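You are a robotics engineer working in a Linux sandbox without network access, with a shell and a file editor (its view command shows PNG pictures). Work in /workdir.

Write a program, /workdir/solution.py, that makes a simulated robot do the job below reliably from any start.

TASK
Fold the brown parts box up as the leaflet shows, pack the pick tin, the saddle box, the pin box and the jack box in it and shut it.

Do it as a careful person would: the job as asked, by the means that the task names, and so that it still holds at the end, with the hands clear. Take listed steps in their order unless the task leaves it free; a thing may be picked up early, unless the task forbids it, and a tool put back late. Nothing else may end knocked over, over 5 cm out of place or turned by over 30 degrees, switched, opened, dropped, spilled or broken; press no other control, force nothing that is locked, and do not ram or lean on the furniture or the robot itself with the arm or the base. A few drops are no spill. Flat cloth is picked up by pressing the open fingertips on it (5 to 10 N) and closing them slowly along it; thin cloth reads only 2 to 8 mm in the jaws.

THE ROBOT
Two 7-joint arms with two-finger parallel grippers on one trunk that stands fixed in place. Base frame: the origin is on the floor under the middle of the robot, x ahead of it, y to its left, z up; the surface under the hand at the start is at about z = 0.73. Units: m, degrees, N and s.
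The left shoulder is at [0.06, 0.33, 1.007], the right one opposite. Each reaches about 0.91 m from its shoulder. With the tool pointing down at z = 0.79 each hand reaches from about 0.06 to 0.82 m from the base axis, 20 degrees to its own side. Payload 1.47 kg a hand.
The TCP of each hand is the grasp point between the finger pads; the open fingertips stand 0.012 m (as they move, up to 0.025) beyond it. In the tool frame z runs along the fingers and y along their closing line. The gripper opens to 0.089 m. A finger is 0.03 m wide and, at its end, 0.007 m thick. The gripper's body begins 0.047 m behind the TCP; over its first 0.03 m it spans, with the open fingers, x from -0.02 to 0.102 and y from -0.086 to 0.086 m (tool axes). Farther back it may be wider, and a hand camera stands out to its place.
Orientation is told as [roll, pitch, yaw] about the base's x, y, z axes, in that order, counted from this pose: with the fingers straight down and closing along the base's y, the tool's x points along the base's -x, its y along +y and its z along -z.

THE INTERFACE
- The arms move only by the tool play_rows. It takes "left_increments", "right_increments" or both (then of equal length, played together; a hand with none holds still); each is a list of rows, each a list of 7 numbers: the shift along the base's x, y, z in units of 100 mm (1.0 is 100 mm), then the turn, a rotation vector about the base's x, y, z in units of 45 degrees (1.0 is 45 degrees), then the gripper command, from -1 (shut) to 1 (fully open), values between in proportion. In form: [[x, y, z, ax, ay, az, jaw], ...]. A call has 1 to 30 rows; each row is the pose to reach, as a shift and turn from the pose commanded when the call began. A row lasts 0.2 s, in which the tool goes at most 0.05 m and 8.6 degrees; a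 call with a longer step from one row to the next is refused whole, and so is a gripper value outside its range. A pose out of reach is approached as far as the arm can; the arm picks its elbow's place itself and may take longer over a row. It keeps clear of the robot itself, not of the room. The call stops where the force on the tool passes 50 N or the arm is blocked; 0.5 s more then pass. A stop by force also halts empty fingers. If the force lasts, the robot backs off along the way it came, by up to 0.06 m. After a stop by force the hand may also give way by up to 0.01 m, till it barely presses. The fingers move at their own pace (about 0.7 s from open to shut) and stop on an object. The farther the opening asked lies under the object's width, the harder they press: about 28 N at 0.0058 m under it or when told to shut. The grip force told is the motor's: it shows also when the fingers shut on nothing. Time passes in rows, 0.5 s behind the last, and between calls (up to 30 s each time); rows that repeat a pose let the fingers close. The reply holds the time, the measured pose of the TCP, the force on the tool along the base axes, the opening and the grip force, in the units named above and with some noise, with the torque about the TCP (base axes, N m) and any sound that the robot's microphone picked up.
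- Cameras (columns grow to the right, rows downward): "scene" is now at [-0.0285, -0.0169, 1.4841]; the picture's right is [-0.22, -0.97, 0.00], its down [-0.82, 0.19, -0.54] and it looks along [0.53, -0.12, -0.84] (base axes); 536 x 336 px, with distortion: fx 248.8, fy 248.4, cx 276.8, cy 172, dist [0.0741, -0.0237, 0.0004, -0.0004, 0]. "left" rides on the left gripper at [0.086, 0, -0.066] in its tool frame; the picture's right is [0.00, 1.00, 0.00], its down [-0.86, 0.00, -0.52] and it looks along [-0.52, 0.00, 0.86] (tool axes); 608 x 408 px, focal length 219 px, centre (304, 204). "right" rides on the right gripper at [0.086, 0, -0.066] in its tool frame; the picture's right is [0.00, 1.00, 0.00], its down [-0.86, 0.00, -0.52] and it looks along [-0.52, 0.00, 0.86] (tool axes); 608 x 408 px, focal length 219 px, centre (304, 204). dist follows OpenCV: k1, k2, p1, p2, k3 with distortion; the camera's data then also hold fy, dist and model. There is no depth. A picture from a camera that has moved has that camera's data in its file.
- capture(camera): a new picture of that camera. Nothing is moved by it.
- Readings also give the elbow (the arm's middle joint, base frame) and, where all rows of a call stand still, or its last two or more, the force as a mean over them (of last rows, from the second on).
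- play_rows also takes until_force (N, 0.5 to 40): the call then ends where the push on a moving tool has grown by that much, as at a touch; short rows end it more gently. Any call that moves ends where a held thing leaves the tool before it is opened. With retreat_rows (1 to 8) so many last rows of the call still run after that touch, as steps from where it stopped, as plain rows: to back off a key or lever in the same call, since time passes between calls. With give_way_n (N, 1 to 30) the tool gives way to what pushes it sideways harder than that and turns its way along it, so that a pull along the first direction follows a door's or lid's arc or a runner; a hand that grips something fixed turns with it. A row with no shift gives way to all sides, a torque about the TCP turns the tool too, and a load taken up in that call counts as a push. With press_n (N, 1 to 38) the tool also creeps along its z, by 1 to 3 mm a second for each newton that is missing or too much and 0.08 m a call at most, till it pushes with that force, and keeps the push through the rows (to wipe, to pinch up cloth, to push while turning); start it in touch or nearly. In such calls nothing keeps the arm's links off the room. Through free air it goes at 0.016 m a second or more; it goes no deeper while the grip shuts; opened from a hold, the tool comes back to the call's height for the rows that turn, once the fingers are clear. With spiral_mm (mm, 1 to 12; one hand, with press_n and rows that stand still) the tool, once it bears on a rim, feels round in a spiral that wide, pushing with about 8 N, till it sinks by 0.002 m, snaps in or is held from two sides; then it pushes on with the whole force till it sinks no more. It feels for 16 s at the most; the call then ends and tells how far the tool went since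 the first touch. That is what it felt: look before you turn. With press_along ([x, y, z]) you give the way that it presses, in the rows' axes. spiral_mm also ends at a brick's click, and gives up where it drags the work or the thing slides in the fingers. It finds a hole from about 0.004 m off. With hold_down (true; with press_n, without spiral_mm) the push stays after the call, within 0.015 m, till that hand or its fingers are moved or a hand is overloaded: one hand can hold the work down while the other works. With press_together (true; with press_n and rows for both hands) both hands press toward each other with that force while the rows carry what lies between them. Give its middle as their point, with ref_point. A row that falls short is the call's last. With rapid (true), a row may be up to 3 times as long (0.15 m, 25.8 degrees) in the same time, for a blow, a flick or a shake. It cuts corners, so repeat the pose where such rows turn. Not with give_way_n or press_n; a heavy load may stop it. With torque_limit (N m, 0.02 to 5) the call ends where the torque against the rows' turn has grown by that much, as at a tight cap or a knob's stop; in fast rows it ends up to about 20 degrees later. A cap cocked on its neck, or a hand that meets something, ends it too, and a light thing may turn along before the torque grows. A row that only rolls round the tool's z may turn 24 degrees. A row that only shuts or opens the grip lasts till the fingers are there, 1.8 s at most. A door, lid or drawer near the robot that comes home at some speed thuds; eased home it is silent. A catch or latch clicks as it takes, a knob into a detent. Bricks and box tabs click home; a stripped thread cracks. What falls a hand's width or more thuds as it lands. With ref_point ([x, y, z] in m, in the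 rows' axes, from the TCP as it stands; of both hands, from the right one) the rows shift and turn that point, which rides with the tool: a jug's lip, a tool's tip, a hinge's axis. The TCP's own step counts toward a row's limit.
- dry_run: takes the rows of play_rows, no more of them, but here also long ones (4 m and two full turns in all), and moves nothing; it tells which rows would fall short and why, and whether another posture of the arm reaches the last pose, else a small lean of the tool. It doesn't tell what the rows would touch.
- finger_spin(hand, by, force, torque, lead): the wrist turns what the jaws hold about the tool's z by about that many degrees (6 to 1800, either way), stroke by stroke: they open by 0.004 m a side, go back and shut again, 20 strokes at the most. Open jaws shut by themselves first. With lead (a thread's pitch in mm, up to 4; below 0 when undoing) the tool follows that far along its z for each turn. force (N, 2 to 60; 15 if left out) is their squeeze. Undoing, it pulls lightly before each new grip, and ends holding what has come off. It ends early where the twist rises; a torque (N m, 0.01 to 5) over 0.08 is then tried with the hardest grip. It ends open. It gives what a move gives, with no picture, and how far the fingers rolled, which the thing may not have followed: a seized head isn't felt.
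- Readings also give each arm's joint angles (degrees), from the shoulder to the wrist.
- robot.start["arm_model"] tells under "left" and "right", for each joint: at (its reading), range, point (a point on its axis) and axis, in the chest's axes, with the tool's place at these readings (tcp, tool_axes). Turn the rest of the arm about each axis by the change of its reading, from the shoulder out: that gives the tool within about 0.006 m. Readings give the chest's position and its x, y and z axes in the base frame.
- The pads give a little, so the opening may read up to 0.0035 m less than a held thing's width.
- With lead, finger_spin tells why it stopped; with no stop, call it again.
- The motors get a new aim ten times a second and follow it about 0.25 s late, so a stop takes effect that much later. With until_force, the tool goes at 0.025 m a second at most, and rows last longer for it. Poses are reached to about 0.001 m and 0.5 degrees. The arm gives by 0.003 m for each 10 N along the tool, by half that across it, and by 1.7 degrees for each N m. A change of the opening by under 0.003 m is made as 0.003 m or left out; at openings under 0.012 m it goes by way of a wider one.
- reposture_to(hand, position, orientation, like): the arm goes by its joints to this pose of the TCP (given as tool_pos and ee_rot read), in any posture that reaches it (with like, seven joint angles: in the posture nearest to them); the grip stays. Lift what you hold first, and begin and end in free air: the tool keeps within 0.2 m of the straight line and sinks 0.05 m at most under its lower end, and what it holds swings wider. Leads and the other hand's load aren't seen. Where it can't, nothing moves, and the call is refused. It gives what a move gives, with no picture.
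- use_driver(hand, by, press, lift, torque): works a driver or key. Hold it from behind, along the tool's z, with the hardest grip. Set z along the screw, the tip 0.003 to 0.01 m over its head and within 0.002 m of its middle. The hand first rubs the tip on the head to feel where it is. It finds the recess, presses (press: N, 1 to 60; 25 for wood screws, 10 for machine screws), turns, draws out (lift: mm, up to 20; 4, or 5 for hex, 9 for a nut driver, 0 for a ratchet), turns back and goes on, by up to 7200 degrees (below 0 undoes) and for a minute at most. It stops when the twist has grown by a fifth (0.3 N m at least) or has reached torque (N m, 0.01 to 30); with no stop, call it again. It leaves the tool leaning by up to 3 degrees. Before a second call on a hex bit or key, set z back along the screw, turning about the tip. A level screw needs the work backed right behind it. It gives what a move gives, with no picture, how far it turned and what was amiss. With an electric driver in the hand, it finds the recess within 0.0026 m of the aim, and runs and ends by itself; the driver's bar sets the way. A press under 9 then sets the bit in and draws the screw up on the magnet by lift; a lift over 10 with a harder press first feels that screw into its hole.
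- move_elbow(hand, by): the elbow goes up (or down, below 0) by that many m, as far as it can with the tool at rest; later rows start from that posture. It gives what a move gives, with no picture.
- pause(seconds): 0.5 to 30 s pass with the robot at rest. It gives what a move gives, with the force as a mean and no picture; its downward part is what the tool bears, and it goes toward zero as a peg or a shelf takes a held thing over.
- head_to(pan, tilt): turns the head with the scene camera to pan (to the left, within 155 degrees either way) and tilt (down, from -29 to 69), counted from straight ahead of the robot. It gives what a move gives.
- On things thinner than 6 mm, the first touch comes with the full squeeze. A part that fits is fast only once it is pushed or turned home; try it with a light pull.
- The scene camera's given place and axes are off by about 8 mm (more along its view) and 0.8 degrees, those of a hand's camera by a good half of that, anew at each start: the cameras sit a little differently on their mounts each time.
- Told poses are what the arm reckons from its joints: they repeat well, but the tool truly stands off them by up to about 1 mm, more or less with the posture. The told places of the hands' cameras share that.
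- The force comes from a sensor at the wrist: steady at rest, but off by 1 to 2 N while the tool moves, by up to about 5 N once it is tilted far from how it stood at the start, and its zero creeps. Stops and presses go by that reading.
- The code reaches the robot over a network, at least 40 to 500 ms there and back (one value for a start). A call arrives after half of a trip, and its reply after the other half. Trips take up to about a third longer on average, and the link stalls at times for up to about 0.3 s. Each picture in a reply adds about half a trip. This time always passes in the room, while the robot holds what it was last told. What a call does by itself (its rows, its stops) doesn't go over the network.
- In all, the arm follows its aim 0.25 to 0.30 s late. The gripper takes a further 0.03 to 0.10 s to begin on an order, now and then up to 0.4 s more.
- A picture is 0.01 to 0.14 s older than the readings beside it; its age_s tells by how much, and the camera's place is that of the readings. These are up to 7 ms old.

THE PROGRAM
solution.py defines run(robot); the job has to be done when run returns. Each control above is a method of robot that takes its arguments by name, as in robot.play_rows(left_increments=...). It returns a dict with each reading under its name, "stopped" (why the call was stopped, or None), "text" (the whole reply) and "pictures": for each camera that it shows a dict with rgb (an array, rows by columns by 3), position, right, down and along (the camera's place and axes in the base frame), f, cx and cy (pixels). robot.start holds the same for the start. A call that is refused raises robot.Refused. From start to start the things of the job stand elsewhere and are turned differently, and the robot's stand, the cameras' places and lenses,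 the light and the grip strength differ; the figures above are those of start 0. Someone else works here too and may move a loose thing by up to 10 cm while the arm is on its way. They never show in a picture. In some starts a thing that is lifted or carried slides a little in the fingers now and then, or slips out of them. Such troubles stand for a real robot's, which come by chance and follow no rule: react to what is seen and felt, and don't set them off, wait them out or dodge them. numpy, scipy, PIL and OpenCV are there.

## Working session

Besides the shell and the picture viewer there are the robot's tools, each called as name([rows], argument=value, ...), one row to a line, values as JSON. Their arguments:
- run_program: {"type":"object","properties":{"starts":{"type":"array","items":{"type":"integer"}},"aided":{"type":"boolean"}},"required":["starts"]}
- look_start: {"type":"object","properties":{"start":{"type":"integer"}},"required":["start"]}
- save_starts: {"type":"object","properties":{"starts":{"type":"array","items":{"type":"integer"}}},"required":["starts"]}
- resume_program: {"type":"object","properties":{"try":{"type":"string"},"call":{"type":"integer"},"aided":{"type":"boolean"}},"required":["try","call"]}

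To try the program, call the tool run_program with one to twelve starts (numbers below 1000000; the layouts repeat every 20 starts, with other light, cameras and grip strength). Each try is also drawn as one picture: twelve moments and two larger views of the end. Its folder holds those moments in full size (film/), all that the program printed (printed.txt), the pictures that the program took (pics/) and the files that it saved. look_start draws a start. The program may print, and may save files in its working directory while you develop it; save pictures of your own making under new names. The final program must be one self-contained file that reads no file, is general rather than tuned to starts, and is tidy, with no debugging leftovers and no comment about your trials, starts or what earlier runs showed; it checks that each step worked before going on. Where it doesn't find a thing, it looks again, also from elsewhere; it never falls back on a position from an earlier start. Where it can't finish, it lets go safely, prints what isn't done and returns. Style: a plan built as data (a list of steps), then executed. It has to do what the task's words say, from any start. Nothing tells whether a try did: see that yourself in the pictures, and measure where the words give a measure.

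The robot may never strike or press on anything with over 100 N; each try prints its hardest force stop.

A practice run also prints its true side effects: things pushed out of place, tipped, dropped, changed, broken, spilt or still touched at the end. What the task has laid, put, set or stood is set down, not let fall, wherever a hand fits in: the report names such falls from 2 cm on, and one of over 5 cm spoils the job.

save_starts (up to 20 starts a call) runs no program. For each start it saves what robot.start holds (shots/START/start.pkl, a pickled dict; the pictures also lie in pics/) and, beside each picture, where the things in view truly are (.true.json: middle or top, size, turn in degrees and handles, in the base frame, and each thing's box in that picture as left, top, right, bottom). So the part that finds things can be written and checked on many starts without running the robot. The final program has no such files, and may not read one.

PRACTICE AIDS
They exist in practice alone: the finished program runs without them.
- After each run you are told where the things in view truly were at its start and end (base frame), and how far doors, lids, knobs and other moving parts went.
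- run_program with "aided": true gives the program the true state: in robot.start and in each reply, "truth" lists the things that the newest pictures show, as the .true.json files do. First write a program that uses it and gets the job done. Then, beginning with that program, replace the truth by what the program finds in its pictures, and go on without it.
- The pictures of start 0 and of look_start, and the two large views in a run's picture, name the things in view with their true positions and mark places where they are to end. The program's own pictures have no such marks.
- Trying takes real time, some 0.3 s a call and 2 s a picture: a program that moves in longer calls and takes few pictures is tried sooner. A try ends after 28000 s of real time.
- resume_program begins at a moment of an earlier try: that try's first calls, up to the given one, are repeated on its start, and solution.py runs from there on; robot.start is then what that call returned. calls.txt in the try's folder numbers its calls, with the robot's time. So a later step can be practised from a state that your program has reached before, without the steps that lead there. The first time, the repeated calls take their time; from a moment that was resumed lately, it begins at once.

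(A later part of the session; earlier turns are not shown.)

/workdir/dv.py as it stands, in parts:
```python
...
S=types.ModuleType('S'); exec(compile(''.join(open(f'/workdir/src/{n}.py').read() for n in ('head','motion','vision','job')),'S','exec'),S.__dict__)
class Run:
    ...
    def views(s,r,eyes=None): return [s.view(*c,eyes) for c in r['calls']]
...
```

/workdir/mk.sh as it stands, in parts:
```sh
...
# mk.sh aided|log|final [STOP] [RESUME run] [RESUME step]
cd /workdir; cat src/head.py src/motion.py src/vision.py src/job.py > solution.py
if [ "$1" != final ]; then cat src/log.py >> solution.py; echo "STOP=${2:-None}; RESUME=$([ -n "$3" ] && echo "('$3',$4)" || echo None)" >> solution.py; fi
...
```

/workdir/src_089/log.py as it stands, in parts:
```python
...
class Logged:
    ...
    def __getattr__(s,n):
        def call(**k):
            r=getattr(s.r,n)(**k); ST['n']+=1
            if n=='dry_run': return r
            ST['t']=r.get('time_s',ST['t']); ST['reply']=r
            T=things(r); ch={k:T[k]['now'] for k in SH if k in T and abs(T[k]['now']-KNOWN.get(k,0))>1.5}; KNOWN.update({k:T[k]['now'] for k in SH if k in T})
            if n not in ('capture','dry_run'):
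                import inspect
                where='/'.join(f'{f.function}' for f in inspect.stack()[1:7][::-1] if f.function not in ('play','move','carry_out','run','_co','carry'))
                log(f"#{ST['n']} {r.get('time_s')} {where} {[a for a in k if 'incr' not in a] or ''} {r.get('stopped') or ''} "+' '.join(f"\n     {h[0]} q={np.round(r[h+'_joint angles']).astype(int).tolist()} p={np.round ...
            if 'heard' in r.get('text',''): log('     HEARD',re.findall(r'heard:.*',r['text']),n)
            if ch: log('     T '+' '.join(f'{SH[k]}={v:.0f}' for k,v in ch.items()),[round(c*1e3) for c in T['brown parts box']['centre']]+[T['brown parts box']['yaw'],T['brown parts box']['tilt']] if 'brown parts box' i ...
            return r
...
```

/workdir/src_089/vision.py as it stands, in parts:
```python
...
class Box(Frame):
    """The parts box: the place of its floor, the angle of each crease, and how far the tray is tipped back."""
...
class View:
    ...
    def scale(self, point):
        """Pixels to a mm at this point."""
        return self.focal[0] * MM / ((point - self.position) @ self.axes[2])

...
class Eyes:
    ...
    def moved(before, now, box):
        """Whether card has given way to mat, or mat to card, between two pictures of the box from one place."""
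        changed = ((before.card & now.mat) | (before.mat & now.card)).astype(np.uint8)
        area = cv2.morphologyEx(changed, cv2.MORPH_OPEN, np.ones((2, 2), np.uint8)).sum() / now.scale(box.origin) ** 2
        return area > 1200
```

View /workdir/v/a.png

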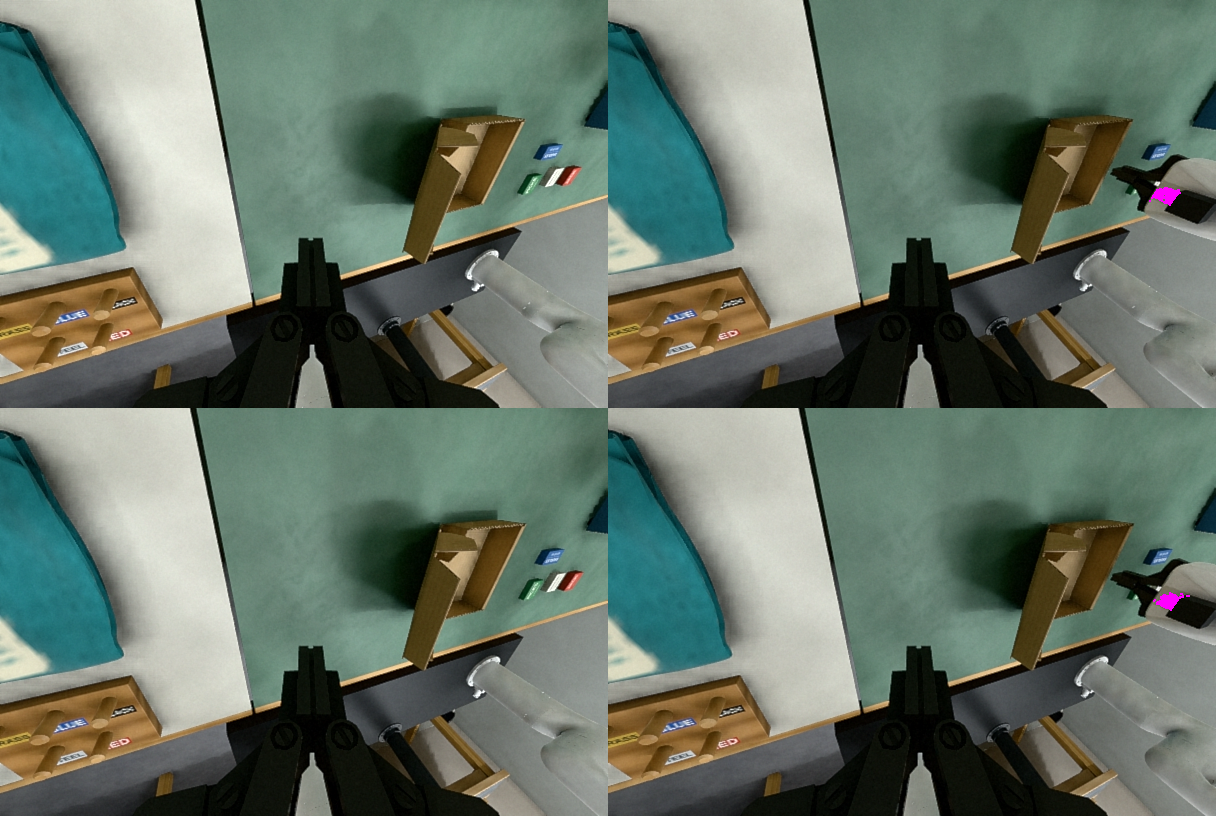

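```bash
cd /workdir && cat > t19.py <<'E'
from dv import *
from multiprocessing import Pool
def one(name):
    R=Run(name); out=[]
    try: pk=pickle.load(open(R.dir+'/step05.pkl','rb'))
    except Exception: return out
    E=S.Eyes(None); E.__dict__.update(pk['eyes'])
    for r in R.rec:
        if r['kind']=='moved':
            try: a,b=R.views(r,E)
            except Exception as e: continue
            box=S.Box(*r['box']); ar=[]
            for ch in ((a.card&b.mat),(a.mat&b.card)):
                ar.append(cv2.morphologyEx(ch.astype(np.uint8),cv2.MORPH_OPEN,np.ones((2,2),np.uint8)).sum()/b.scale(box.origin)**2)
            t=[x.get('brown parts box') for x in r['truth']]
            d=np.linalg.norm(np.subtract(t[0]['centre'],t[1]['centre']))*1e3 if all(t) else -1
            out.append((name,r['step'],a.camera,*ar,d,r['moved']))
    return out
names=[os.path.basename(d) for n in ('085','086','087','089') for d in glob.glob(f'runs/{n}_*')]
with Pool(4) as p: A=sum(p.map(one,names),[])
print(len(A))
for k in (3,4):
    print('top by',k)
    for a in sorted(A,key=lambda a:-a[k])[:14]: print(a[0],a[1][:28],a[2],round(a[3]),round(a[4]),round(a[5],1),a[6])
print('really moved')
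for a in A:
    if a[5]>3: print(a[0],a[1][:28],a[2],round(a[3]),round(a[4]),round(a[5],1),a[6])
E
nproc; python3 t19.py
```

```text
2
614
top by 3
086_start24 pack the jack box left 144 92 0.0 False
086_start29 pack the jack box left 88 26 0.0 False
086_start30 pack the jack box left 85 17 0.0 False
087_start39 fold the back wall up right 75 0 0.0 False
087_start39 pack the jack box left 62 0 0.0 False
087_start54 pack the jack box left 59 17 0.0 False
086_start28 fold the lid's flap left 59 0 0.0 False
086_start37 fold the back wall up right 36 0 0.0 False
087_start49 pack the jack box left 17 17 0.0 False
089_start66 pack the jack box left 17 43 0.0 False
089_start62 pack the pin box left 17 33 0.0 False
086_start34 pack the jack box left 17 0 0.0 False
086_start26 pack the jack box left 16 124 0.0 False
086_start37 pack the jack box left 16 24 0.0 False
top by 4
089_start63 make sure of the tabs left 0 1399 0.0 True
089_start63 make sure of the tabs left 0 1230 0.0 True
089_start63 make sure of the tabs left 0 1160 0.0 False
087_start58 pack the pin box left 0 860 0.0 False
087_start58 pack the pick tin left 0 729 0.0 False
086_start36 pack the pin box left 0 683 0.0 False
089_start66 pack the pin box left 0 641 0.0 False
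089_start65 make sure of the tabs left 0 629 0.0 False
086_start36 pack the saddle box left 0 591 0.0 False
086_start26 pack the pin box left 0 484 0.0 False
087_start58 pack the saddle box left 0 449 0.0 False
086_start26 pack the saddle box left 0 384 0.0 False
086_start35 pack the saddle box left 0 377 0.0 False
089_start65 pack the pin box left 0 351 0.0 False
really moved
086_start30 raise the front wall scene 0 0 3.3 False
086_start22 raise the front wall scene 0 0 3.2 False
```

```bash
cd /workdir && python3 - <<'E'
p='src/vision.py'; s=open(p).read()
s=s.replace('''        """Whether card has given way to mat, or mat to card, between two pictures of the box from one place."""
        changed = ((before.card & now.mat) | (before.mat & now.card)).astype(np.uint8)
        area = cv2.morphologyEx(changed, cv2.MORPH_OPEN, np.ones((2, 2), np.uint8)).sum() / now.scale(box.origin) ** 2
        return area > 1200''','''        """Whether card has given way to mat between two pictures of the box from one place."""
        bared = cv2.morphologyEx((before.card & now.mat).astype(np.uint8), cv2.MORPH_OPEN, np.ones((2, 2), np.uint8))
        return bared.sum() / now.scale(box.origin) ** 2 > 550''')
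open(p,'w').write(s)
E
tail -8 src/vision.py; ./mk.sh final; wc -l solution.py; tail -20 solution.py; python3 -m pyflakes solution.py 2>&1 | head; grep -n "open(\|pickle\|truth\|TODO\|debug" solution.py
```

```text
            total = total * (np.linalg.norm(grid - grid[at], axis=2) > 0.06)
        return max(found, key=lambda f: f[0])[1] if found else None

    @staticmethod
    def moved(before, now, box):
        """Whether card has given way to mat between two pictures of the box from one place."""
        bared = cv2.morphologyEx((before.card & now.mat).astype(np.uint8), cv2.MORPH_OPEN, np.ones((2, 2), np.uint8))
        return bared.sum() / now.scale(box.origin) ** 2 > 550
1494 solution.py
    Step("set the tray down", Job.set_tray_down, lambda job: not job.box.tipped, bends=("tray",)),
    Step("bring the tray to the parts", Job.bring, Job.stands_at, ("packing",)),
    Step("make sure of the tabs", Job.press_tabs_home, Job.tabs_home, bends=ROLL),
    *(Step(f"pack the {name}", Job.pack, Job.is_packed, (name,), tries=8) for name in PARTS),
    Step("shut the lid", Job.shut_lid, Job.is_shut, bends=("back wall", "lid")),
]


def run(robot):
    job = Job(robot)
    for index, step in enumerate(PLAN):
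        if not job.carry_out(step):
            try:
                job.let_go()
                job.withdraw(*HANDS)
            except (Trouble, robot.Refused) as trouble:
                print(f"drawing back: {trouble}")
            print("Not done: " + "; ".join(s.name for s in PLAN[index:]))
            return
    print("The box is folded, packed and shut.")
python3.13: No module named pyflakes
```

run_program(starts=[100,101,102,103,104,105,106,107,108,109], aided=false)

```text
start 100: the program ran to its end; ended at 1064 s after 523 calls; force stops 0; side effects: none; picture: runs/090_start100/film.png
truly, at the start (base frame, m): brown parts box middle [0.424, 0.0, 0.731], turned -104.0 degrees; pick tin middle [0.458, -0.197, 0.738], turned 12.0 degrees; brown parts box inside top [0.425, -0.001, 0.733], turned -104.0 degrees; saddle box middle [0.362, -0.173, 0.738], turned 10.0 degrees; pin box middle [0.55, -0.21, 0.738], turned -13.0 degrees; jack box middle [0.416, -0.293, 0.739], turned -17.0 degrees; thumb nut middle [0.508, -0.572, 0.896], turned -90.0 degrees; thumb nut middle [0.564, -0.572, 0.896], turned -90.0 degrees; brown parts box back wall middle [0.515, -0.022, 0.731], turned to -0.0 degrees (shut 90.0, open 0.0); valve cage middle [0.536, -0.66, 0.855], turned -90.0 degrees; valve middle [0.536, -0.648, 0.833], turned -90.0 degrees; brown parts box left side middle [0.45, 0.108, 0.731], turned to 0.0 degrees (shut 90.0, open 0.0); brown parts box left back ear middle [0.541, 0.085, 0.731], turned to 0.0 degrees (shut 90.0, open 0.0); brown parts box right side middle [0.397, -0.108, 0.731], turned to 0.0 degrees (shut 90.0, open 0.0); brown parts box right back ear middle [0.488, -0.13, 0.731], turned to 0.0 degrees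 (shut 90.0, open 0.0); brown parts box front wall middle [0.332, 0.022, 0.731], turned to -0.0 degrees (shut 90.0, open 0.0)
truly, at the end (base frame, m): folded teal t-shirt middle [0.533, 0.533, 0.761], turned -89.0 degrees; brown parts box wall top middle [0.444, -0.102, 0.781], turned to 87.9 degrees (shut 90.0, open 0.0); folded teal t-shirt middle [0.536, 0.537, 0.74], turned -91.0 degrees; brown parts box front wall middle [0.444, -0.106, 0.756], turned to 89.4 degrees (shut 90.0, open 0.0); brown parts box inner wall middle [0.444, -0.099, 0.757], turned to 91.3 degrees (shut 90.0, open 0.0); brown parts box lid flap middle [0.444, -0.094, 0.758], turned to 86.0 degrees (shut 90.0, open 0.0); thumb nut middle [0.508, -0.572, 0.896], turned -90.0 degrees; thumb nut middle [0.564, -0.572, 0.896], turned -90.0 degrees; brown parts box lid middle [0.445, -0.029, 0.779], turned to 93.7 degrees (shut 90.0, open 0.0); brown parts box right side middle [0.531, -0.037, 0.756], turned to 89.9 degrees (shut 90.0, open 0.0); brown parts box right lid wing middle [0.527, -0.033, 0.761], turned to 87.9 degrees (shut 90.0, open 0.0); slide stand middle [0.293, 0.55, 0.759], turned -90.0 degrees; brown parts box left side middle [0.358, -0.035, 0.756], turned to 90.1 degrees (shut 90.0, open 0.0); guitar slide middle [0.466, 0.695, 0.76], turned -90.0 degrees; valve middle [0.536, -0.648, 0.833], turned -90.0 degrees; brown parts box back wall middle [0.445, 0.034, 0.756], turned to 87.4 degrees (shut 90.0, open 0.0)
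truly, parts that move: brown parts box back wall turns from 90 (shut) to 0 (open) degrees: -0 at the start, -0.2 to 90.9 on the way, 87.4 at the end; brown parts box left side turns from 90 (shut) to 0 (open) degrees: 0 at the start, 0 to 148.6 on the way, 90.1 at the end; brown parts box left back ear turns from 90 (shut) to 0 (open) degrees: 0 at the start, -29 to 150.9 on the way, 89.4 at the end; brown parts box right side turns from 90 (shut) to 0 (open) degrees: 0 at the start, 0 to 150.1 on the way, 89.9 at the end; brown parts box right back ear turns from 90 (shut) to 0 (open) degrees: 0 at the start, -34.8 to 148.9 on the way, 89.4 at the end; brown parts box front wall turns from 90 (shut) to 0 (open) degrees: -0 at the start, -0 to 90.5 on the way, 89.4 at the end; brown parts box left front ear turns from 90 (shut) to 0 (open) degrees: -0 at the start, -28.4 to 137.1 on the way, 89.6 at the end; brown parts box right lid wing turns from 90 (shut) to 0 (open) degrees: 0 at the start, 0 to 148.6 on the way, 87.9 at the end
set the pin box aside: stopped in row 5 (right hand): the force on the tool changed by as much as was asked; the commanded pose now lies on the row's line, as far along as the tool got
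The box is folded, packed and shut.

start 101: the program ran to its end; ended at 990 s after 519 calls; force stops 0; side effects: none; picture: runs/090_start101/film.png
truly, at the start (base frame, m): brown parts box middle [0.481, 0.037, 0.732], turned -60.0 degrees; pick tin middle [0.571, -0.25, 0.738], turned -93.0 degrees; brown parts box inside top [0.483, 0.038, 0.733], turned -60.0 degrees; saddle box middle [0.619, -0.321, 0.738], turned -168.0 degrees; pin box middle [0.548, -0.131, 0.738], turned 57.0 degrees; jack box middle [0.715, -0.15, 0.739], turned 170.0 degrees; brown parts box left side middle [0.425, 0.133, 0.732], turned to -0.0 degrees (shut 90.0, open 0.0); brown parts box left back ear middle [0.506, 0.18, 0.732], turned to -0.0 degrees (shut 90.0, open 0.0); brown parts box back wall middle [0.562, 0.084, 0.732], turned to -0.1 degrees (shut 90.0, open 0.0); brown parts box left front ear middle [0.343, 0.085, 0.732], turned to -0.0 degrees (shut 90.0, open 0.0); brown parts box front wall middle [0.4, -0.01, 0.732], turned to -0.0 degrees (shut 90.0, open 0.0); brown parts box wall top middle [0.376, -0.025, 0.732], turned to 0.0 degrees (shut 90.0, open 0.0); brown parts box inner wall middle [0.353, -0.038, 0.732], turned to 0.0 degrees (shut 90.0, open 0.0); brown parts box right side middle [0.538, -0.059, 0.732], turned to -0.0 degrees (shut 90.0, open 0.0); brown parts box left lid wing middle [0.59, 0.217, 0.731], turned to 0.0 degrees (shut 90.0, open 0.0); brown parts box lid middle [0.639, 0.129, 0.731], turned to 0.1 degrees (shut 90.0, open 0.0)
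truly, at the end (base frame, m): folded teal t-shirt middle [0.633, 0.483, 0.761], turned -89.0 degrees; brown parts box wall top middle [0.441, -0.106, 0.781], turned to 89.9 degrees (shut 90.0, open 0.0); folded teal t-shirt middle [0.636, 0.487, 0.74], turned -91.0 degrees; brown parts box front wall middle [0.441, -0.109, 0.756], turned to 89.4 degrees (shut 90.0, open 0.0); slide stand middle [0.393, 0.5, 0.759], turned -90.0 degrees; brown parts box inner wall middle [0.441, -0.102, 0.756], turned to 89.3 degrees (shut 90.0, open 0.0); brown parts box lid flap middle [0.441, -0.098, 0.757], turned to 86.5 degrees (shut 90.0, open 0.0); brown parts box lid middle [0.442, -0.033, 0.779], turned to 93.3 degrees (shut 90.0, open 0.0); brown parts box right side middle [0.528, -0.041, 0.756], turned to 89.4 degrees (shut 90.0, open 0.0); brown parts box right lid wing middle [0.524, -0.036, 0.761], turned to 87.8 degrees (shut 90.0, open 0.0); brass slide middle [0.509, 0.645, 0.76], turned -90.0 degrees; guitar slide middle [0.566, 0.645, 0.76], turned -90.0 degrees; guitar slide middle [0.452, 0.645, 0.76], turned -90.0 degrees; thumb nut middle [0.608, -0.622, 0.896], turned -90.0 degrees; brown parts box left side middle [0.355, -0.039, 0.756], turned to 89.4 degrees (shut 90.0, open 0.0); guitar slide middle [0.395, 0.645, 0.76], turned -90.0 degrees
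truly, parts that move: brown parts box left side turns from 90 (shut) to 0 (open) degrees: -0 at the start, -0 to 148.9 on the way, 89.4 at the end; brown parts box left back ear turns from 90 (shut) to 0 (open) degrees: -0 at the start, -30.1 to 149.6 on the way, 89.4 at the end; brown parts box back wall turns from 90 (shut) to 0 (open) degrees: -0.1 at the start, -0.2 to 90.7 on the way, 88 at the end; brown parts box left front ear turns from 90 (shut) to 0 (open) degrees: -0 at the start, -29.6 to 138.6 on the way, 89.6 at the end; brown parts box front wall turns from 90 (shut) to 0 (open) degrees: -0 at the start, -0 to 90.7 on the way, 89.4 at the end; brown parts box wall top turns from 90 (shut) to 0 (open) degrees: 0 at the start, 0 to 96.7 on the way, 89.9 at the end; brown parts box inner wall turns from 90 (shut) to 0 (open) degrees: 0 at the start, -2 to 106.2 on the way, 89.3 at the end; brown parts box right side turns from 90 (shut) to 0 (open) degrees: -0 at the start, -0 to 149.7 on the way, 89.4 at the end
The box is folded, packed and shut.

start 102: the program ran to its end; ended at 951 s after 489 calls; force stops 0; side effects: none; picture: runs/090_start102/film.png
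truly, at the start (base frame, m): brown parts box middle [0.51, 0.143, 0.732], turned 163.0 degrees; pick tin middle [0.446, -0.224, 0.738], turned -94.0 degrees; brown parts box inside top [0.51, 0.142, 0.733], turned 163.0 degrees; saddle box middle [0.641, -0.04, 0.738], turned -161.0 degrees; pin box middle [0.634, -0.183, 0.738], turned 136.0 degrees; jack box middle [0.531, -0.339, 0.739], turned -15.0 degrees; brown parts box right side middle [0.404, 0.176, 0.732], turned to -0.0 degrees (shut 90.0, open 0.0); brown parts box right back ear middle [0.377, 0.087, 0.732], turned to -0.0 degrees (shut 90.0, open 0.0); brown parts box back wall middle [0.483, 0.054, 0.732], turned to -0.1 degrees (shut 90.0, open 0.0); brown parts box right front ear middle [0.432, 0.267, 0.732], turned to -0.0 degrees (shut 90.0, open 0.0); brown parts box front wall middle [0.538, 0.233, 0.732], turned to -0.0 degrees (shut 90.0, open 0.0); thumb nut middle [0.608, -0.572, 0.896], turned -90.0 degrees; brown parts box wall top middle [0.546, 0.26, 0.732], turned to 0.0 degrees (shut 90.0, open 0.0); brown parts box right lid wing middle [0.36, -0.004, 0.731], turned to 0.0 degrees (shut 90.0, open 0.0); thumb nut middle [0.664, -0.572, 0.896], turned -90.0 degrees; brown parts box lid middle [0.457, -0.031, 0.731], turned to 0.1 degrees (shut 90.0, open 0.0)
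truly, at the end (base frame, m): brown parts box wall top middle [0.44, -0.101, 0.781], turned to 88.4 degrees (shut 90.0, open 0.0); brown parts box front wall middle [0.44, -0.104, 0.756], turned to 89.4 degrees (shut 90.0, open 0.0); folded teal t-shirt middle [0.633, 0.533, 0.761], turned -89.0 degrees; brown parts box inner wall middle [0.44, -0.097, 0.757], turned to 90.8 degrees (shut 90.0, open 0.0); brown parts box lid flap middle [0.44, -0.092, 0.757], turned to 85.6 degrees (shut 90.0, open 0.0); folded teal t-shirt middle [0.636, 0.537, 0.74], turned -91.0 degrees; slide stand middle [0.393, 0.55, 0.759], turned -90.0 degrees; thumb nut middle [0.608, -0.572, 0.896], turned -90.0 degrees; brown parts box lid middle [0.441, -0.028, 0.779], turned to 94.1 degrees (shut 90.0, open 0.0); brown parts box right side middle [0.527, -0.035, 0.756], turned to 89.5 degrees (shut 90.0, open 0.0); brown parts box right lid wing middle [0.523, -0.031, 0.76], turned to 87.8 degrees (shut 90.0, open 0.0); thumb nut middle [0.664, -0.572, 0.896], turned -90.0 degrees; brown parts box left lid wing middle [0.358, -0.029, 0.76], turned to 87.8 degrees (shut 90.0, open 0.0); brown parts box left side middle [0.354, -0.034, 0.756], turned to 89.7 degrees (shut 90.0, open 0.0); brass slide middle [0.509, 0.695, 0.76], turned -90.0 degrees; guitar slide middle [0.566, 0.695, 0.76], turned -90.0 degrees
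truly, parts that move: brown parts box right side turns from 90 (shut) to 0 (open) degrees: -0 at the start, -0 to 148.3 on the way, 89.5 at the end; brown parts box right back ear turns from 90 (shut) to 0 (open) degrees: -0 at the start, -27.8 to 146.3 on the way, 89.4 at the end; brown parts box back wall turns from 90 (shut) to 0 (open) degrees: -0.1 at the start, -0.2 to 90.6 on the way, 87.5 at the end; brown parts box right front ear turns from 90 (shut) to 0 (open) degrees: -0 at the start, -27.8 to 134.8 on the way, 89.6 at the end; brown parts box front wall turns from 90 (shut) to 0 (open) degrees: -0 at the start, -0 to 90.5 on the way, 89.4 at the end; brown parts box wall top turns from 90 (shut) to 0 (open) degrees: 0 at the start, 0 to 91.4 on the way, 88.4 at the end; brown parts box right lid wing turns from 90 (shut) to 0 (open) degrees: 0 at the start, 0 to 150.1 on the way, 87.8 at the end; brown parts box lid turns from 90 (shut) to 0 (open) degrees: 0.1 at the start, -0.2 to 94.1 on the way, 94.1 at the end
The box is folded, packed and shut.

start 103: the program ran to its end; ended at 1092 s after 503 calls; force stops 0; side effects: none; picture: runs/090_start103/film.png
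truly, at the start (base frame, m): brown parts box middle [0.387, 0.218, 0.731], turned -88.0 degrees; pick tin middle [0.485, -0.063, 0.738], turned -58.0 degrees; brown parts box inside top [0.389, 0.218, 0.733], turned -88.0 degrees; saddle box middle [0.35, -0.012, 0.738], turned 65.0 degrees; pin box middle [0.524, 0.032, 0.738], turned -9.0 degrees; jack box middle [0.635, -0.019, 0.739], turned 46.0 degrees; brown parts box left back ear middle [0.477, 0.332, 0.731], turned to 0.0 degrees (shut 90.0, open 0.0); brown parts box back wall middle [0.481, 0.221, 0.731], turned to -0.0 degrees (shut 90.0, open 0.0); brown parts box left side middle [0.383, 0.329, 0.731], turned to 0.0 degrees (shut 90.0, open 0.0); brown parts box left lid wing middle [0.569, 0.325, 0.731], turned to 0.0 degrees (shut 90.0, open 0.0); brown parts box lid middle [0.57, 0.224, 0.731], turned to -0.0 degrees (shut 90.0, open 0.0); brown parts box right back ear middle [0.485, 0.11, 0.731], turned to 0.0 degrees (shut 90.0, open 0.0); brown parts box front wall middle [0.294, 0.214, 0.731], turned to -0.0 degrees (shut 90.0, open 0.0); brown parts box left front ear middle [0.289, 0.325, 0.731], turned to -0.0 degrees (shut 90.0, open 0.0); brown parts box right side middle [0.392, 0.107, 0.731], turned to 0.0 degrees (shut 90.0, open 0.0); brown parts box right lid wing middle [0.576, 0.124, 0.731], turned to 0.0 degrees (shut 90.0, open 0.0)
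truly, at the end (base frame, m): thumb nut middle [0.508, -0.472, 0.896], turned -90.0 degrees; thumb nut middle [0.564, -0.472, 0.896], turned -90.0 degrees; brown parts box wall top middle [0.438, -0.104, 0.781], turned to 87.7 degrees (shut 90.0, open 0.0); brown parts box front wall middle [0.438, -0.107, 0.756], turned to 89.4 degrees (shut 90.0, open 0.0); brown parts box inner wall middle [0.438, -0.1, 0.757], turned to 91.5 degrees (shut 90.0, open 0.0); brown parts box lid flap middle [0.438, -0.096, 0.757], turned to 85.5 degrees (shut 90.0, open 0.0); valve middle [0.536, -0.548, 0.833], turned -90.0 degrees; valve cage middle [0.536, -0.56, 0.855], turned -90.0 degrees; brown parts box lid middle [0.44, -0.031, 0.779], turned to 94.2 degrees (shut 90.0, open 0.0); brown parts box right side middle [0.526, -0.04, 0.756], turned to 89.6 degrees (shut 90.0, open 0.0); brown parts box right lid wing middle [0.522, -0.035, 0.76], turned to 87.8 degrees (shut 90.0, open 0.0); folded teal t-shirt middle [0.533, 0.633, 0.761], turned -89.0 degrees; valve amp middle [0.562, -0.56, 0.814], turned -90.0 degrees; burnt valve middle [0.536, -0.606, 0.833], turned -90.0 degrees; folded teal t-shirt middle [0.536, 0.637, 0.74], turned -91.0 degrees; brown parts box left side middle [0.353, -0.036, 0.756], turned to 90.4 degrees (shut 90.0, open 0.0)
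truly, parts that move: brown parts box left back ear turns from 90 (shut) to 0 (open) degrees: 0 at the start, -31.1 to 151.4 on the way, 89.5 at the end; brown parts box back wall turns from 90 (shut) to 0 (open) degrees: -0 at the start, -0.1 to 91.2 on the way, 87.5 at the end; brown parts box left side turns from 90 (shut) to 0 (open) degrees: 0 at the start, 0 to 149.1 on the way, 90.4 at the end; brown parts box left lid wing turns from 90 (shut) to 0 (open) degrees: 0 at the start, 0 to 148.5 on the way, 88 at the end; brown parts box lid turns from 90 (shut) to 0 (open) degrees: -0 at the start, -0.2 to 94.2 on the way, 94.2 at the end; brown parts box right back ear turns from 90 (shut) to 0 (open) degrees: 0 at the start, -33.3 to 147.4 on the way, 89.4 at the end; brown parts box front wall turns from 90 (shut) to 0 (open) degrees: -0 at the start, -0 to 90.5 on the way, 89.4 at the end; brown parts box left front ear turns from 90 (shut) to 0 (open) degrees: -0 at the start, -30.5 to 137.9 on the way, 89.6 at the end
The box is folded, packed and shut.

start 104: the program ran to its end; ended at 1087 s after 578 calls; force stops 1, the hardest at 50 N; side effects: parts box flap is still touched; picture: runs/090_start104/film.png
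truly, at the start (base frame, m): brown parts box middle [0.526, 0.233, 0.732], turned -46.0 degrees; pick tin middle [0.672, -0.031, 0.738], turned 162.0 degrees; brown parts box inside top [0.527, 0.235, 0.733], turned -46.0 degrees; saddle box middle [0.774, 0.041, 0.738], turned -88.0 degrees; pin box middle [0.665, 0.05, 0.738], turned 87.0 degrees; jack box middle [0.754, -0.162, 0.739], turned 108.0 degrees; brown parts box left side middle [0.448, 0.313, 0.732], turned to -0.0 degrees (shut 90.0, open 0.0); brown parts box right front ear middle [0.535, 0.088, 0.732], turned to -0.0 degrees (shut 90.0, open 0.0); brown parts box left front ear middle [0.38, 0.247, 0.732], turned to -0.0 degrees (shut 90.0, open 0.0); brown parts box left back ear middle [0.516, 0.378, 0.732], turned to -0.0 degrees (shut 90.0, open 0.0); brown parts box inner wall middle [0.419, 0.13, 0.732], turned to 0.0 degrees (shut 90.0, open 0.0); brown parts box front wall middle [0.458, 0.168, 0.732], turned to -0.0 degrees (shut 90.0, open 0.0); brown parts box wall top middle [0.438, 0.149, 0.732], turned to 0.0 degrees (shut 90.0, open 0.0); brown parts box back wall middle [0.593, 0.299, 0.732], turned to -0.1 degrees (shut 90.0, open 0.0); brown parts box left lid wing middle [0.589, 0.434, 0.731], turned to 0.0 degrees (shut 90.0, open 0.0); brown parts box right side middle [0.603, 0.153, 0.732], turned to -0.0 degrees (shut 90.0, open 0.0)
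truly, at the end (base frame, m): brown parts box middle [0.493, -0.395, 0.731], turned -2.0 degrees; pick tin middle [0.531, -0.41, 0.741], turned 177.0 degrees; brown parts box inside top [0.493, -0.394, 0.733], turned -2.0 degrees; saddle box middle [0.457, -0.35, 0.741], turned -4.0 degrees; pin box middle [0.535, -0.355, 0.741], turned -4.0 degrees; jack box middle [0.452, -0.407, 0.742], turned 175.0 degrees; brown parts box lid flap middle [0.496, -0.291, 0.909], turned to 61.3 degrees (shut 90.0, open 0.0); brown parts box lid middle [0.497, -0.286, 0.834], turned to 26.9 degrees (shut 90.0, open 0.0); brown parts box left lid wing middle [0.409, -0.3, 0.84], turned to 73.8 degrees (shut 90.0, open 0.0); brown parts box right lid wing middle [0.579, -0.306, 0.84], turned to 86.4 degrees (shut 90.0, open 0.0); brown parts box wall top middle [0.491, -0.461, 0.781], turned to 88.5 degrees (shut 90.0, open 0.0); brown parts box inner wall middle [0.491, -0.458, 0.757], turned to 90.7 degrees (shut 90.0, open 0.0); thumb nut middle [0.658, -0.472, 0.896], turned -90.0 degrees; brown parts box front wall middle [0.491, -0.465, 0.756], turned to 89.4 degrees (shut 90.0, open 0.0); brown parts box back wall middle [0.496, -0.312, 0.751], turned to 53.2 degrees (shut 90.0, open 0.0); brown parts box left back ear middle [0.436, -0.326, 0.756], turned to 86.6 degrees (shut 90.0, open 0.0)
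truly, parts that move: brown parts box left side turns from 90 (shut) to 0 (open) degrees: -0 at the start, -0 to 148.8 on the way, 89.1 at the end; brown parts box right front ear turns from 90 (shut) to 0 (open) degrees: -0 at the start, -28.7 to 134.4 on the way, 89.6 at the end; brown parts box left front ear turns from 90 (shut) to 0 (open) degrees: -0 at the start, -28.9 to 139.3 on the way, 89.6 at the end; brown parts box left back ear turns from 90 (shut) to 0 (open) degrees: -0 at the start, -29.4 to 152.3 on the way, 86.6 at the end; brown parts box inner wall turns from 90 (shut) to 0 (open) degrees: 0 at the start, -1.8 to 110.1 on the way, 90.7 at the end; brown parts box front wall turns from 90 (shut) to 0 (open) degrees: -0 at the start, -0 to 90.5 on the way, 89.4 at the end; brown parts box wall top turns from 90 (shut) to 0 (open) degrees: 0 at the start, 0 to 91.9 on the way, 88.5 at the end; brown parts box back wall turns from 90 (shut) to 0 (open) degrees: -0.1 at the start, -0.2 to 90.6 on the way, 53.2 at the end
raise the first side: stopped in row 12 (right hand): the force on the tool passed its limit at 50 N (the readings are from after the stop); the commanded pose is now the measured one
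shut the lid: left hand out of reach, approached as far as the arm can
shut the lid: left hand out of reach, approached as far as the arm can
drawing back: left hand out of reach, approached as far as the arm can
Not done: shut the lid

start 105: the program ran to its end; ended at 1103 s after 498 calls; force stops 0; side effects: none; picture: runs/090_start105/film.png
truly, at the start (base frame, m): brown parts box middle [0.533, 0.09, 0.732], turned 129.0 degrees; pick tin middle [0.677, -0.077, 0.738], turned -44.0 degrees; brown parts box inside top [0.532, 0.089, 0.733], turned 129.0 degrees; saddle box middle [0.559, -0.241, 0.738], turned -107.0 degrees; pin box middle [0.424, -0.285, 0.738], turned 132.0 degrees; jack box middle [0.527, -0.152, 0.739], turned -133.0 degrees; brown parts box back wall middle [0.46, 0.031, 0.732], turned to -0.1 degrees (shut 90.0, open 0.0); brown parts box right back ear middle [0.391, 0.118, 0.732], turned to -0.0 degrees (shut 90.0, open 0.0); brown parts box right side middle [0.464, 0.176, 0.732], turned to -0.0 degrees (shut 90.0, open 0.0); brown parts box lid middle [0.392, -0.025, 0.731], turned to 0.1 degrees (shut 90.0, open 0.0); brown parts box right lid wing middle [0.326, 0.052, 0.731], turned to 0.0 degrees (shut 90.0, open 0.0); brown parts box front wall middle [0.606, 0.149, 0.732], turned to -0.0 degrees (shut 90.0, open 0.0); brown parts box right front ear middle [0.537, 0.236, 0.732], turned to -0.0 degrees (shut 90.0, open 0.0); brown parts box left back ear middle [0.531, -0.055, 0.732], turned to -0.0 degrees (shut 90.0, open 0.0); brown parts box left side middle [0.603, 0.003, 0.732], turned to -0.0 degrees (shut 90.0, open 0.0); brown parts box wall top middle [0.628, 0.166, 0.732], turned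 to 0.0 degrees (shut 90.0, open 0.0)
truly, at the end (base frame, m): brown parts box wall top middle [0.443, -0.103, 0.781], turned to 89.6 degrees (shut 90.0, open 0.0); folded teal t-shirt middle [0.583, 0.533, 0.761], turned -89.0 degrees; brown parts box front wall middle [0.443, -0.106, 0.756], turned to 89.4 degrees (shut 90.0, open 0.0); brown parts box inner wall middle [0.443, -0.099, 0.756], turned to 89.5 degrees (shut 90.0, open 0.0); brown parts box lid flap middle [0.444, -0.095, 0.759], turned to 87.8 degrees (shut 90.0, open 0.0); folded teal t-shirt middle [0.586, 0.537, 0.74], turned -91.0 degrees; thumb nut middle [0.558, -0.572, 0.896], turned -90.0 degrees; thumb nut middle [0.614, -0.572, 0.896], turned -90.0 degrees; brown parts box lid middle [0.444, -0.03, 0.78], turned to 92.1 degrees (shut 90.0, open 0.0); brown parts box right lid wing middle [0.527, -0.034, 0.761], turned to 87.8 degrees (shut 90.0, open 0.0); brown parts box right side middle [0.531, -0.037, 0.756], turned to 89.3 degrees (shut 90.0, open 0.0); slide stand middle [0.343, 0.55, 0.759], turned -90.0 degrees; brown parts box left lid wing middle [0.361, -0.033, 0.761], turned to 87.9 degrees (shut 90.0, open 0.0); brown parts box left side middle [0.357, -0.036, 0.756], turned to 89.8 degrees (shut 90.0, open 0.0); guitar slide middle [0.516, 0.695, 0.76], turned -90.0 degrees; brown parts box back wall middle [0.444, 0.033, 0.756], turned to 88.6 degrees (shut 90.0, open 0.0)
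truly, parts that move: brown parts box back wall turns from 90 (shut) to 0 (open) degrees: -0.1 at the start, -0.1 to 90.6 on the way, 88.6 at the end; brown parts box right back ear turns from 90 (shut) to 0 (open) degrees: -0 at the start, -28 to 146 on the way, 89.5 at the end; brown parts box right side turns from 90 (shut) to 0 (open) degrees: -0 at the start, -0 to 148.4 on the way, 89.3 at the end; brown parts box lid turns from 90 (shut) to 0 (open) degrees: 0.1 at the start, -0.1 to 92.1 on the way, 92.1 at the end; brown parts box right lid wing turns from 90 (shut) to 0 (open) degrees: 0 at the start, 0 to 150.4 on the way, 87.8 at the end; brown parts box front wall turns from 90 (shut) to 0 (open) degrees: -0 at the start, -0 to 90.6 on the way, 89.4 at the end; brown parts box right front ear turns from 90 (shut) to 0 (open) degrees: -0 at the start, -27.8 to 137.4 on the way, 89.6 at the end; brown parts box left back ear turns from 90 (shut) to 0 (open) degrees: -0 at the start, -27.8 to 150.5 on the way, 89.5 at the end
The box is folded, packed and shut.

start 106: the program ran to its end; ended at 1094 s after 494 calls; force stops 0; side effects: none; picture: runs/090_start106/film.png
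truly, at the start (base frame, m): brown parts box middle [0.489, 0.095, 0.732], turned -36.0 degrees; pick tin middle [0.64, -0.226, 0.738], turned 153.0 degrees; brown parts box inside top [0.49, 0.097, 0.733], turned -36.0 degrees; saddle box middle [0.458, -0.271, 0.738], turned -74.0 degrees; pin box middle [0.318, -0.098, 0.738], turned 40.0 degrees; jack box middle [0.539, -0.227, 0.739], turned 20.0 degrees; thumb nut middle [0.508, -0.572, 0.896], turned -90.0 degrees; thumb nut middle [0.564, -0.572, 0.896], turned -90.0 degrees; brown parts box front wall middle [0.434, 0.019, 0.732], turned to -0.0 degrees (shut 90.0, open 0.0); brown parts box left side middle [0.399, 0.161, 0.732], turned to -0.0 degrees (shut 90.0, open 0.0); brown parts box wall top middle [0.417, -0.003, 0.732], turned to 0.0 degrees (shut 90.0, open 0.0); brown parts box left front ear middle [0.343, 0.084, 0.732], turned to -0.0 degrees (shut 90.0, open 0.0); brown parts box inner wall middle [0.401, -0.025, 0.732], turned to 0.0 degrees (shut 90.0, open 0.0); brown parts box back wall middle [0.544, 0.171, 0.732], turned to -0.1 degrees (shut 90.0, open 0.0); brown parts box right side middle [0.579, 0.03, 0.732], turned to -0.0 degrees (shut 90.0, open 0.0); brown parts box right front ear middle [0.523, -0.047, 0.732], turned to -0.0 degrees (shut 90.0, open 0.0)
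truly, at the end (base frame, m): folded teal t-shirt middle [0.533, 0.533, 0.761], turned -89.0 degrees; brown parts box wall top middle [0.444, -0.103, 0.781], turned to 89.0 degrees (shut 90.0, open 0.0); folded teal t-shirt middle [0.536, 0.537, 0.74], turned -91.0 degrees; brown parts box front wall middle [0.444, -0.106, 0.756], turned to 89.4 degrees (shut 90.0, open 0.0); brown parts box inner wall middle [0.444, -0.099, 0.756], turned to 90.2 degrees (shut 90.0, open 0.0); brown parts box lid flap middle [0.444, -0.095, 0.757], turned to 85.6 degrees (shut 90.0, open 0.0); thumb nut middle [0.508, -0.572, 0.896], turned -90.0 degrees; thumb nut middle [0.564, -0.572, 0.896], turned -90.0 degrees; brown parts box lid middle [0.444, -0.03, 0.779], turned to 94.1 degrees (shut 90.0, open 0.0); brown parts box right side middle [0.531, -0.037, 0.756], turned to 89.7 degrees (shut 90.0, open 0.0); brown parts box right lid wing middle [0.527, -0.032, 0.76], turned to 87.9 degrees (shut 90.0, open 0.0); brown parts box left side middle [0.358, -0.037, 0.756], turned to 89.9 degrees (shut 90.0, open 0.0); slide stand middle [0.293, 0.55, 0.759], turned -90.0 degrees; guitar slide middle [0.466, 0.695, 0.76], turned -90.0 degrees; brown parts box back wall middle [0.444, 0.033, 0.756], turned to 87.5 degrees (shut 90.0, open 0.0); valve middle [0.536, -0.648, 0.833], turned -90.0 degrees
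truly, parts that move: brown parts box front wall turns from 90 (shut) to 0 (open) degrees: -0 at the start, -0 to 90.5 on the way, 89.4 at the end; brown parts box left side turns from 90 (shut) to 0 (open) degrees: -0 at the start, -0 to 148.7 on the way, 89.9 at the end; brown parts box wall top turns from 90 (shut) to 0 (open) degrees: 0 at the start, 0 to 91.5 on the way, 89 at the end; brown parts box left front ear turns from 90 (shut) to 0 (open) degrees: -0 at the start, -28.7 to 139.8 on the way, 89.6 at the end; brown parts box inner wall turns from 90 (shut) to 0 (open) degrees: 0 at the start, -1.4 to 111.1 on the way, 90.2 at the end; brown parts box back wall turns from 90 (shut) to 0 (open) degrees: -0.1 at the start, -0.2 to 90.7 on the way, 87.5 at the end; brown parts box right side turns from 90 (shut) to 0 (open) degrees: -0 at the start, -0 to 149 on the way, 89.7 at the end; brown parts box right front ear turns from 90 (shut) to 0 (open) degrees: -0 at the start, -30.2 to 134.6 on the way, 89.6 at the end
The box is folded, packed and shut.

start 107: the program ran to its end; ended at 1042 s after 505 calls; force stops 0; side effects: none; picture: runs/090_start107/film.png
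truly, at the start (base frame, m): brown parts box middle [0.569, 0.121, 0.731], turned -111.0 degrees; pick tin middle [0.503, -0.252, 0.738], turned -68.0 degrees; brown parts box inside top [0.571, 0.12, 0.733], turned -111.0 degrees; saddle box middle [0.741, -0.188, 0.738], turned -144.0 degrees; pin box middle [0.565, -0.158, 0.738], turned 6.0 degrees; jack box middle [0.468, -0.11, 0.739], turned -125.0 degrees; brown parts box right front ear middle [0.44, 0.052, 0.731], turned to -0.0 degrees (shut 90.0, open 0.0); brown parts box front wall middle [0.482, 0.155, 0.731], turned to -0.0 degrees (shut 90.0, open 0.0); brown parts box wall top middle [0.456, 0.165, 0.731], turned to -0.0 degrees (shut 90.0, open 0.0); brown parts box inner wall middle [0.43, 0.175, 0.731], turned to -0.0 degrees (shut 90.0, open 0.0); brown parts box right side middle [0.529, 0.018, 0.731], turned to 0.0 degrees (shut 90.0, open 0.0); brown parts box left front ear middle [0.521, 0.259, 0.731], turned to -0.0 degrees (shut 90.0, open 0.0); brown parts box right back ear middle [0.615, -0.016, 0.731], turned to 0.0 degrees (shut 90.0, open 0.0); brown parts box left side middle [0.61, 0.225, 0.731], turned to 0.0 degrees (shut 90.0, open 0.0); brown parts box back wall middle [0.656, 0.087, 0.731], turned to -0.0 degrees (shut 90.0, open 0.0); brown parts box left back ear middle [0.696, 0.19, 0.731], turned to 0.0 degrees (shut 90.0, open 0.0)
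truly, at the end (base frame, m): brown parts box wall top middle [0.443, -0.099, 0.781], turned to 88.6 degrees (shut 90.0, open 0.0); folded teal t-shirt middle [0.633, 0.533, 0.761], turned -89.0 degrees; brown parts box front wall middle [0.443, -0.103, 0.756], turned to 89.4 degrees (shut 90.0, open 0.0); brown parts box lid flap middle [0.443, -0.091, 0.761], turned to 87.1 degrees (shut 90.0, open 0.0); brown parts box inner wall middle [0.443, -0.095, 0.757], turned to 90.6 degrees (shut 90.0, open 0.0); folded teal t-shirt middle [0.636, 0.537, 0.74], turned -91.0 degrees; thumb nut middle [0.608, -0.572, 0.896], turned -90.0 degrees; slide stand middle [0.393, 0.55, 0.759], turned -90.0 degrees; brown parts box lid middle [0.444, -0.026, 0.781], turned to 92.5 degrees (shut 90.0, open 0.0); brown parts box right lid wing middle [0.527, -0.03, 0.762], turned to 87.9 degrees (shut 90.0, open 0.0); brown parts box right side middle [0.531, -0.034, 0.756], turned to 89.8 degrees (shut 90.0, open 0.0); thumb nut middle [0.664, -0.572, 0.896], turned -90.0 degrees; brown parts box left lid wing middle [0.361, -0.028, 0.762], turned to 87.9 degrees (shut 90.0, open 0.0); brown parts box left side middle [0.357, -0.032, 0.756], turned to 89.8 degrees (shut 90.0, open 0.0); brass slide middle [0.509, 0.695, 0.76], turned -90.0 degrees; guitar slide middle [0.566, 0.695, 0.76], turned -90.0 degrees
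truly, parts that move: brown parts box right front ear turns from 90 (shut) to 0 (open) degrees: -0 at the start, -30.4 to 134.9 on the way, 89.6 at the end; brown parts box front wall turns from 90 (shut) to 0 (open) degrees: -0 at the start, -0 to 90.5 on the way, 89.4 at the end; brown parts box wall top turns from 90 (shut) to 0 (open) degrees: -0 at the start, -0 to 93.4 on the way, 88.6 at the end; brown parts box inner wall turns from 90 (shut) to 0 (open) degrees: -0 at the start, -1.6 to 110.1 on the way, 90.6 at the end; brown parts box right side turns from 90 (shut) to 0 (open) degrees: 0 at the start, 0 to 149.1 on the way, 89.8 at the end; brown parts box left front ear turns from 90 (shut) to 0 (open) degrees: -0 at the start, -28.7 to 138 on the way, 89.6 at the end; brown parts box right back ear turns from 90 (shut) to 0 (open) degrees: 0 at the start, -31 to 149.4 on the way, 89.4 at the end; brown parts box left side turns from 90 (shut) to 0 (open) degrees: 0 at the start, 0 to 148.7 on the way, 89.8 at the end
The box is folded, packed and shut.

start 108: the program ran to its end; ended at 1022 s after 507 calls; force stops 0; side effects: none; picture: runs/090_start108/film.png
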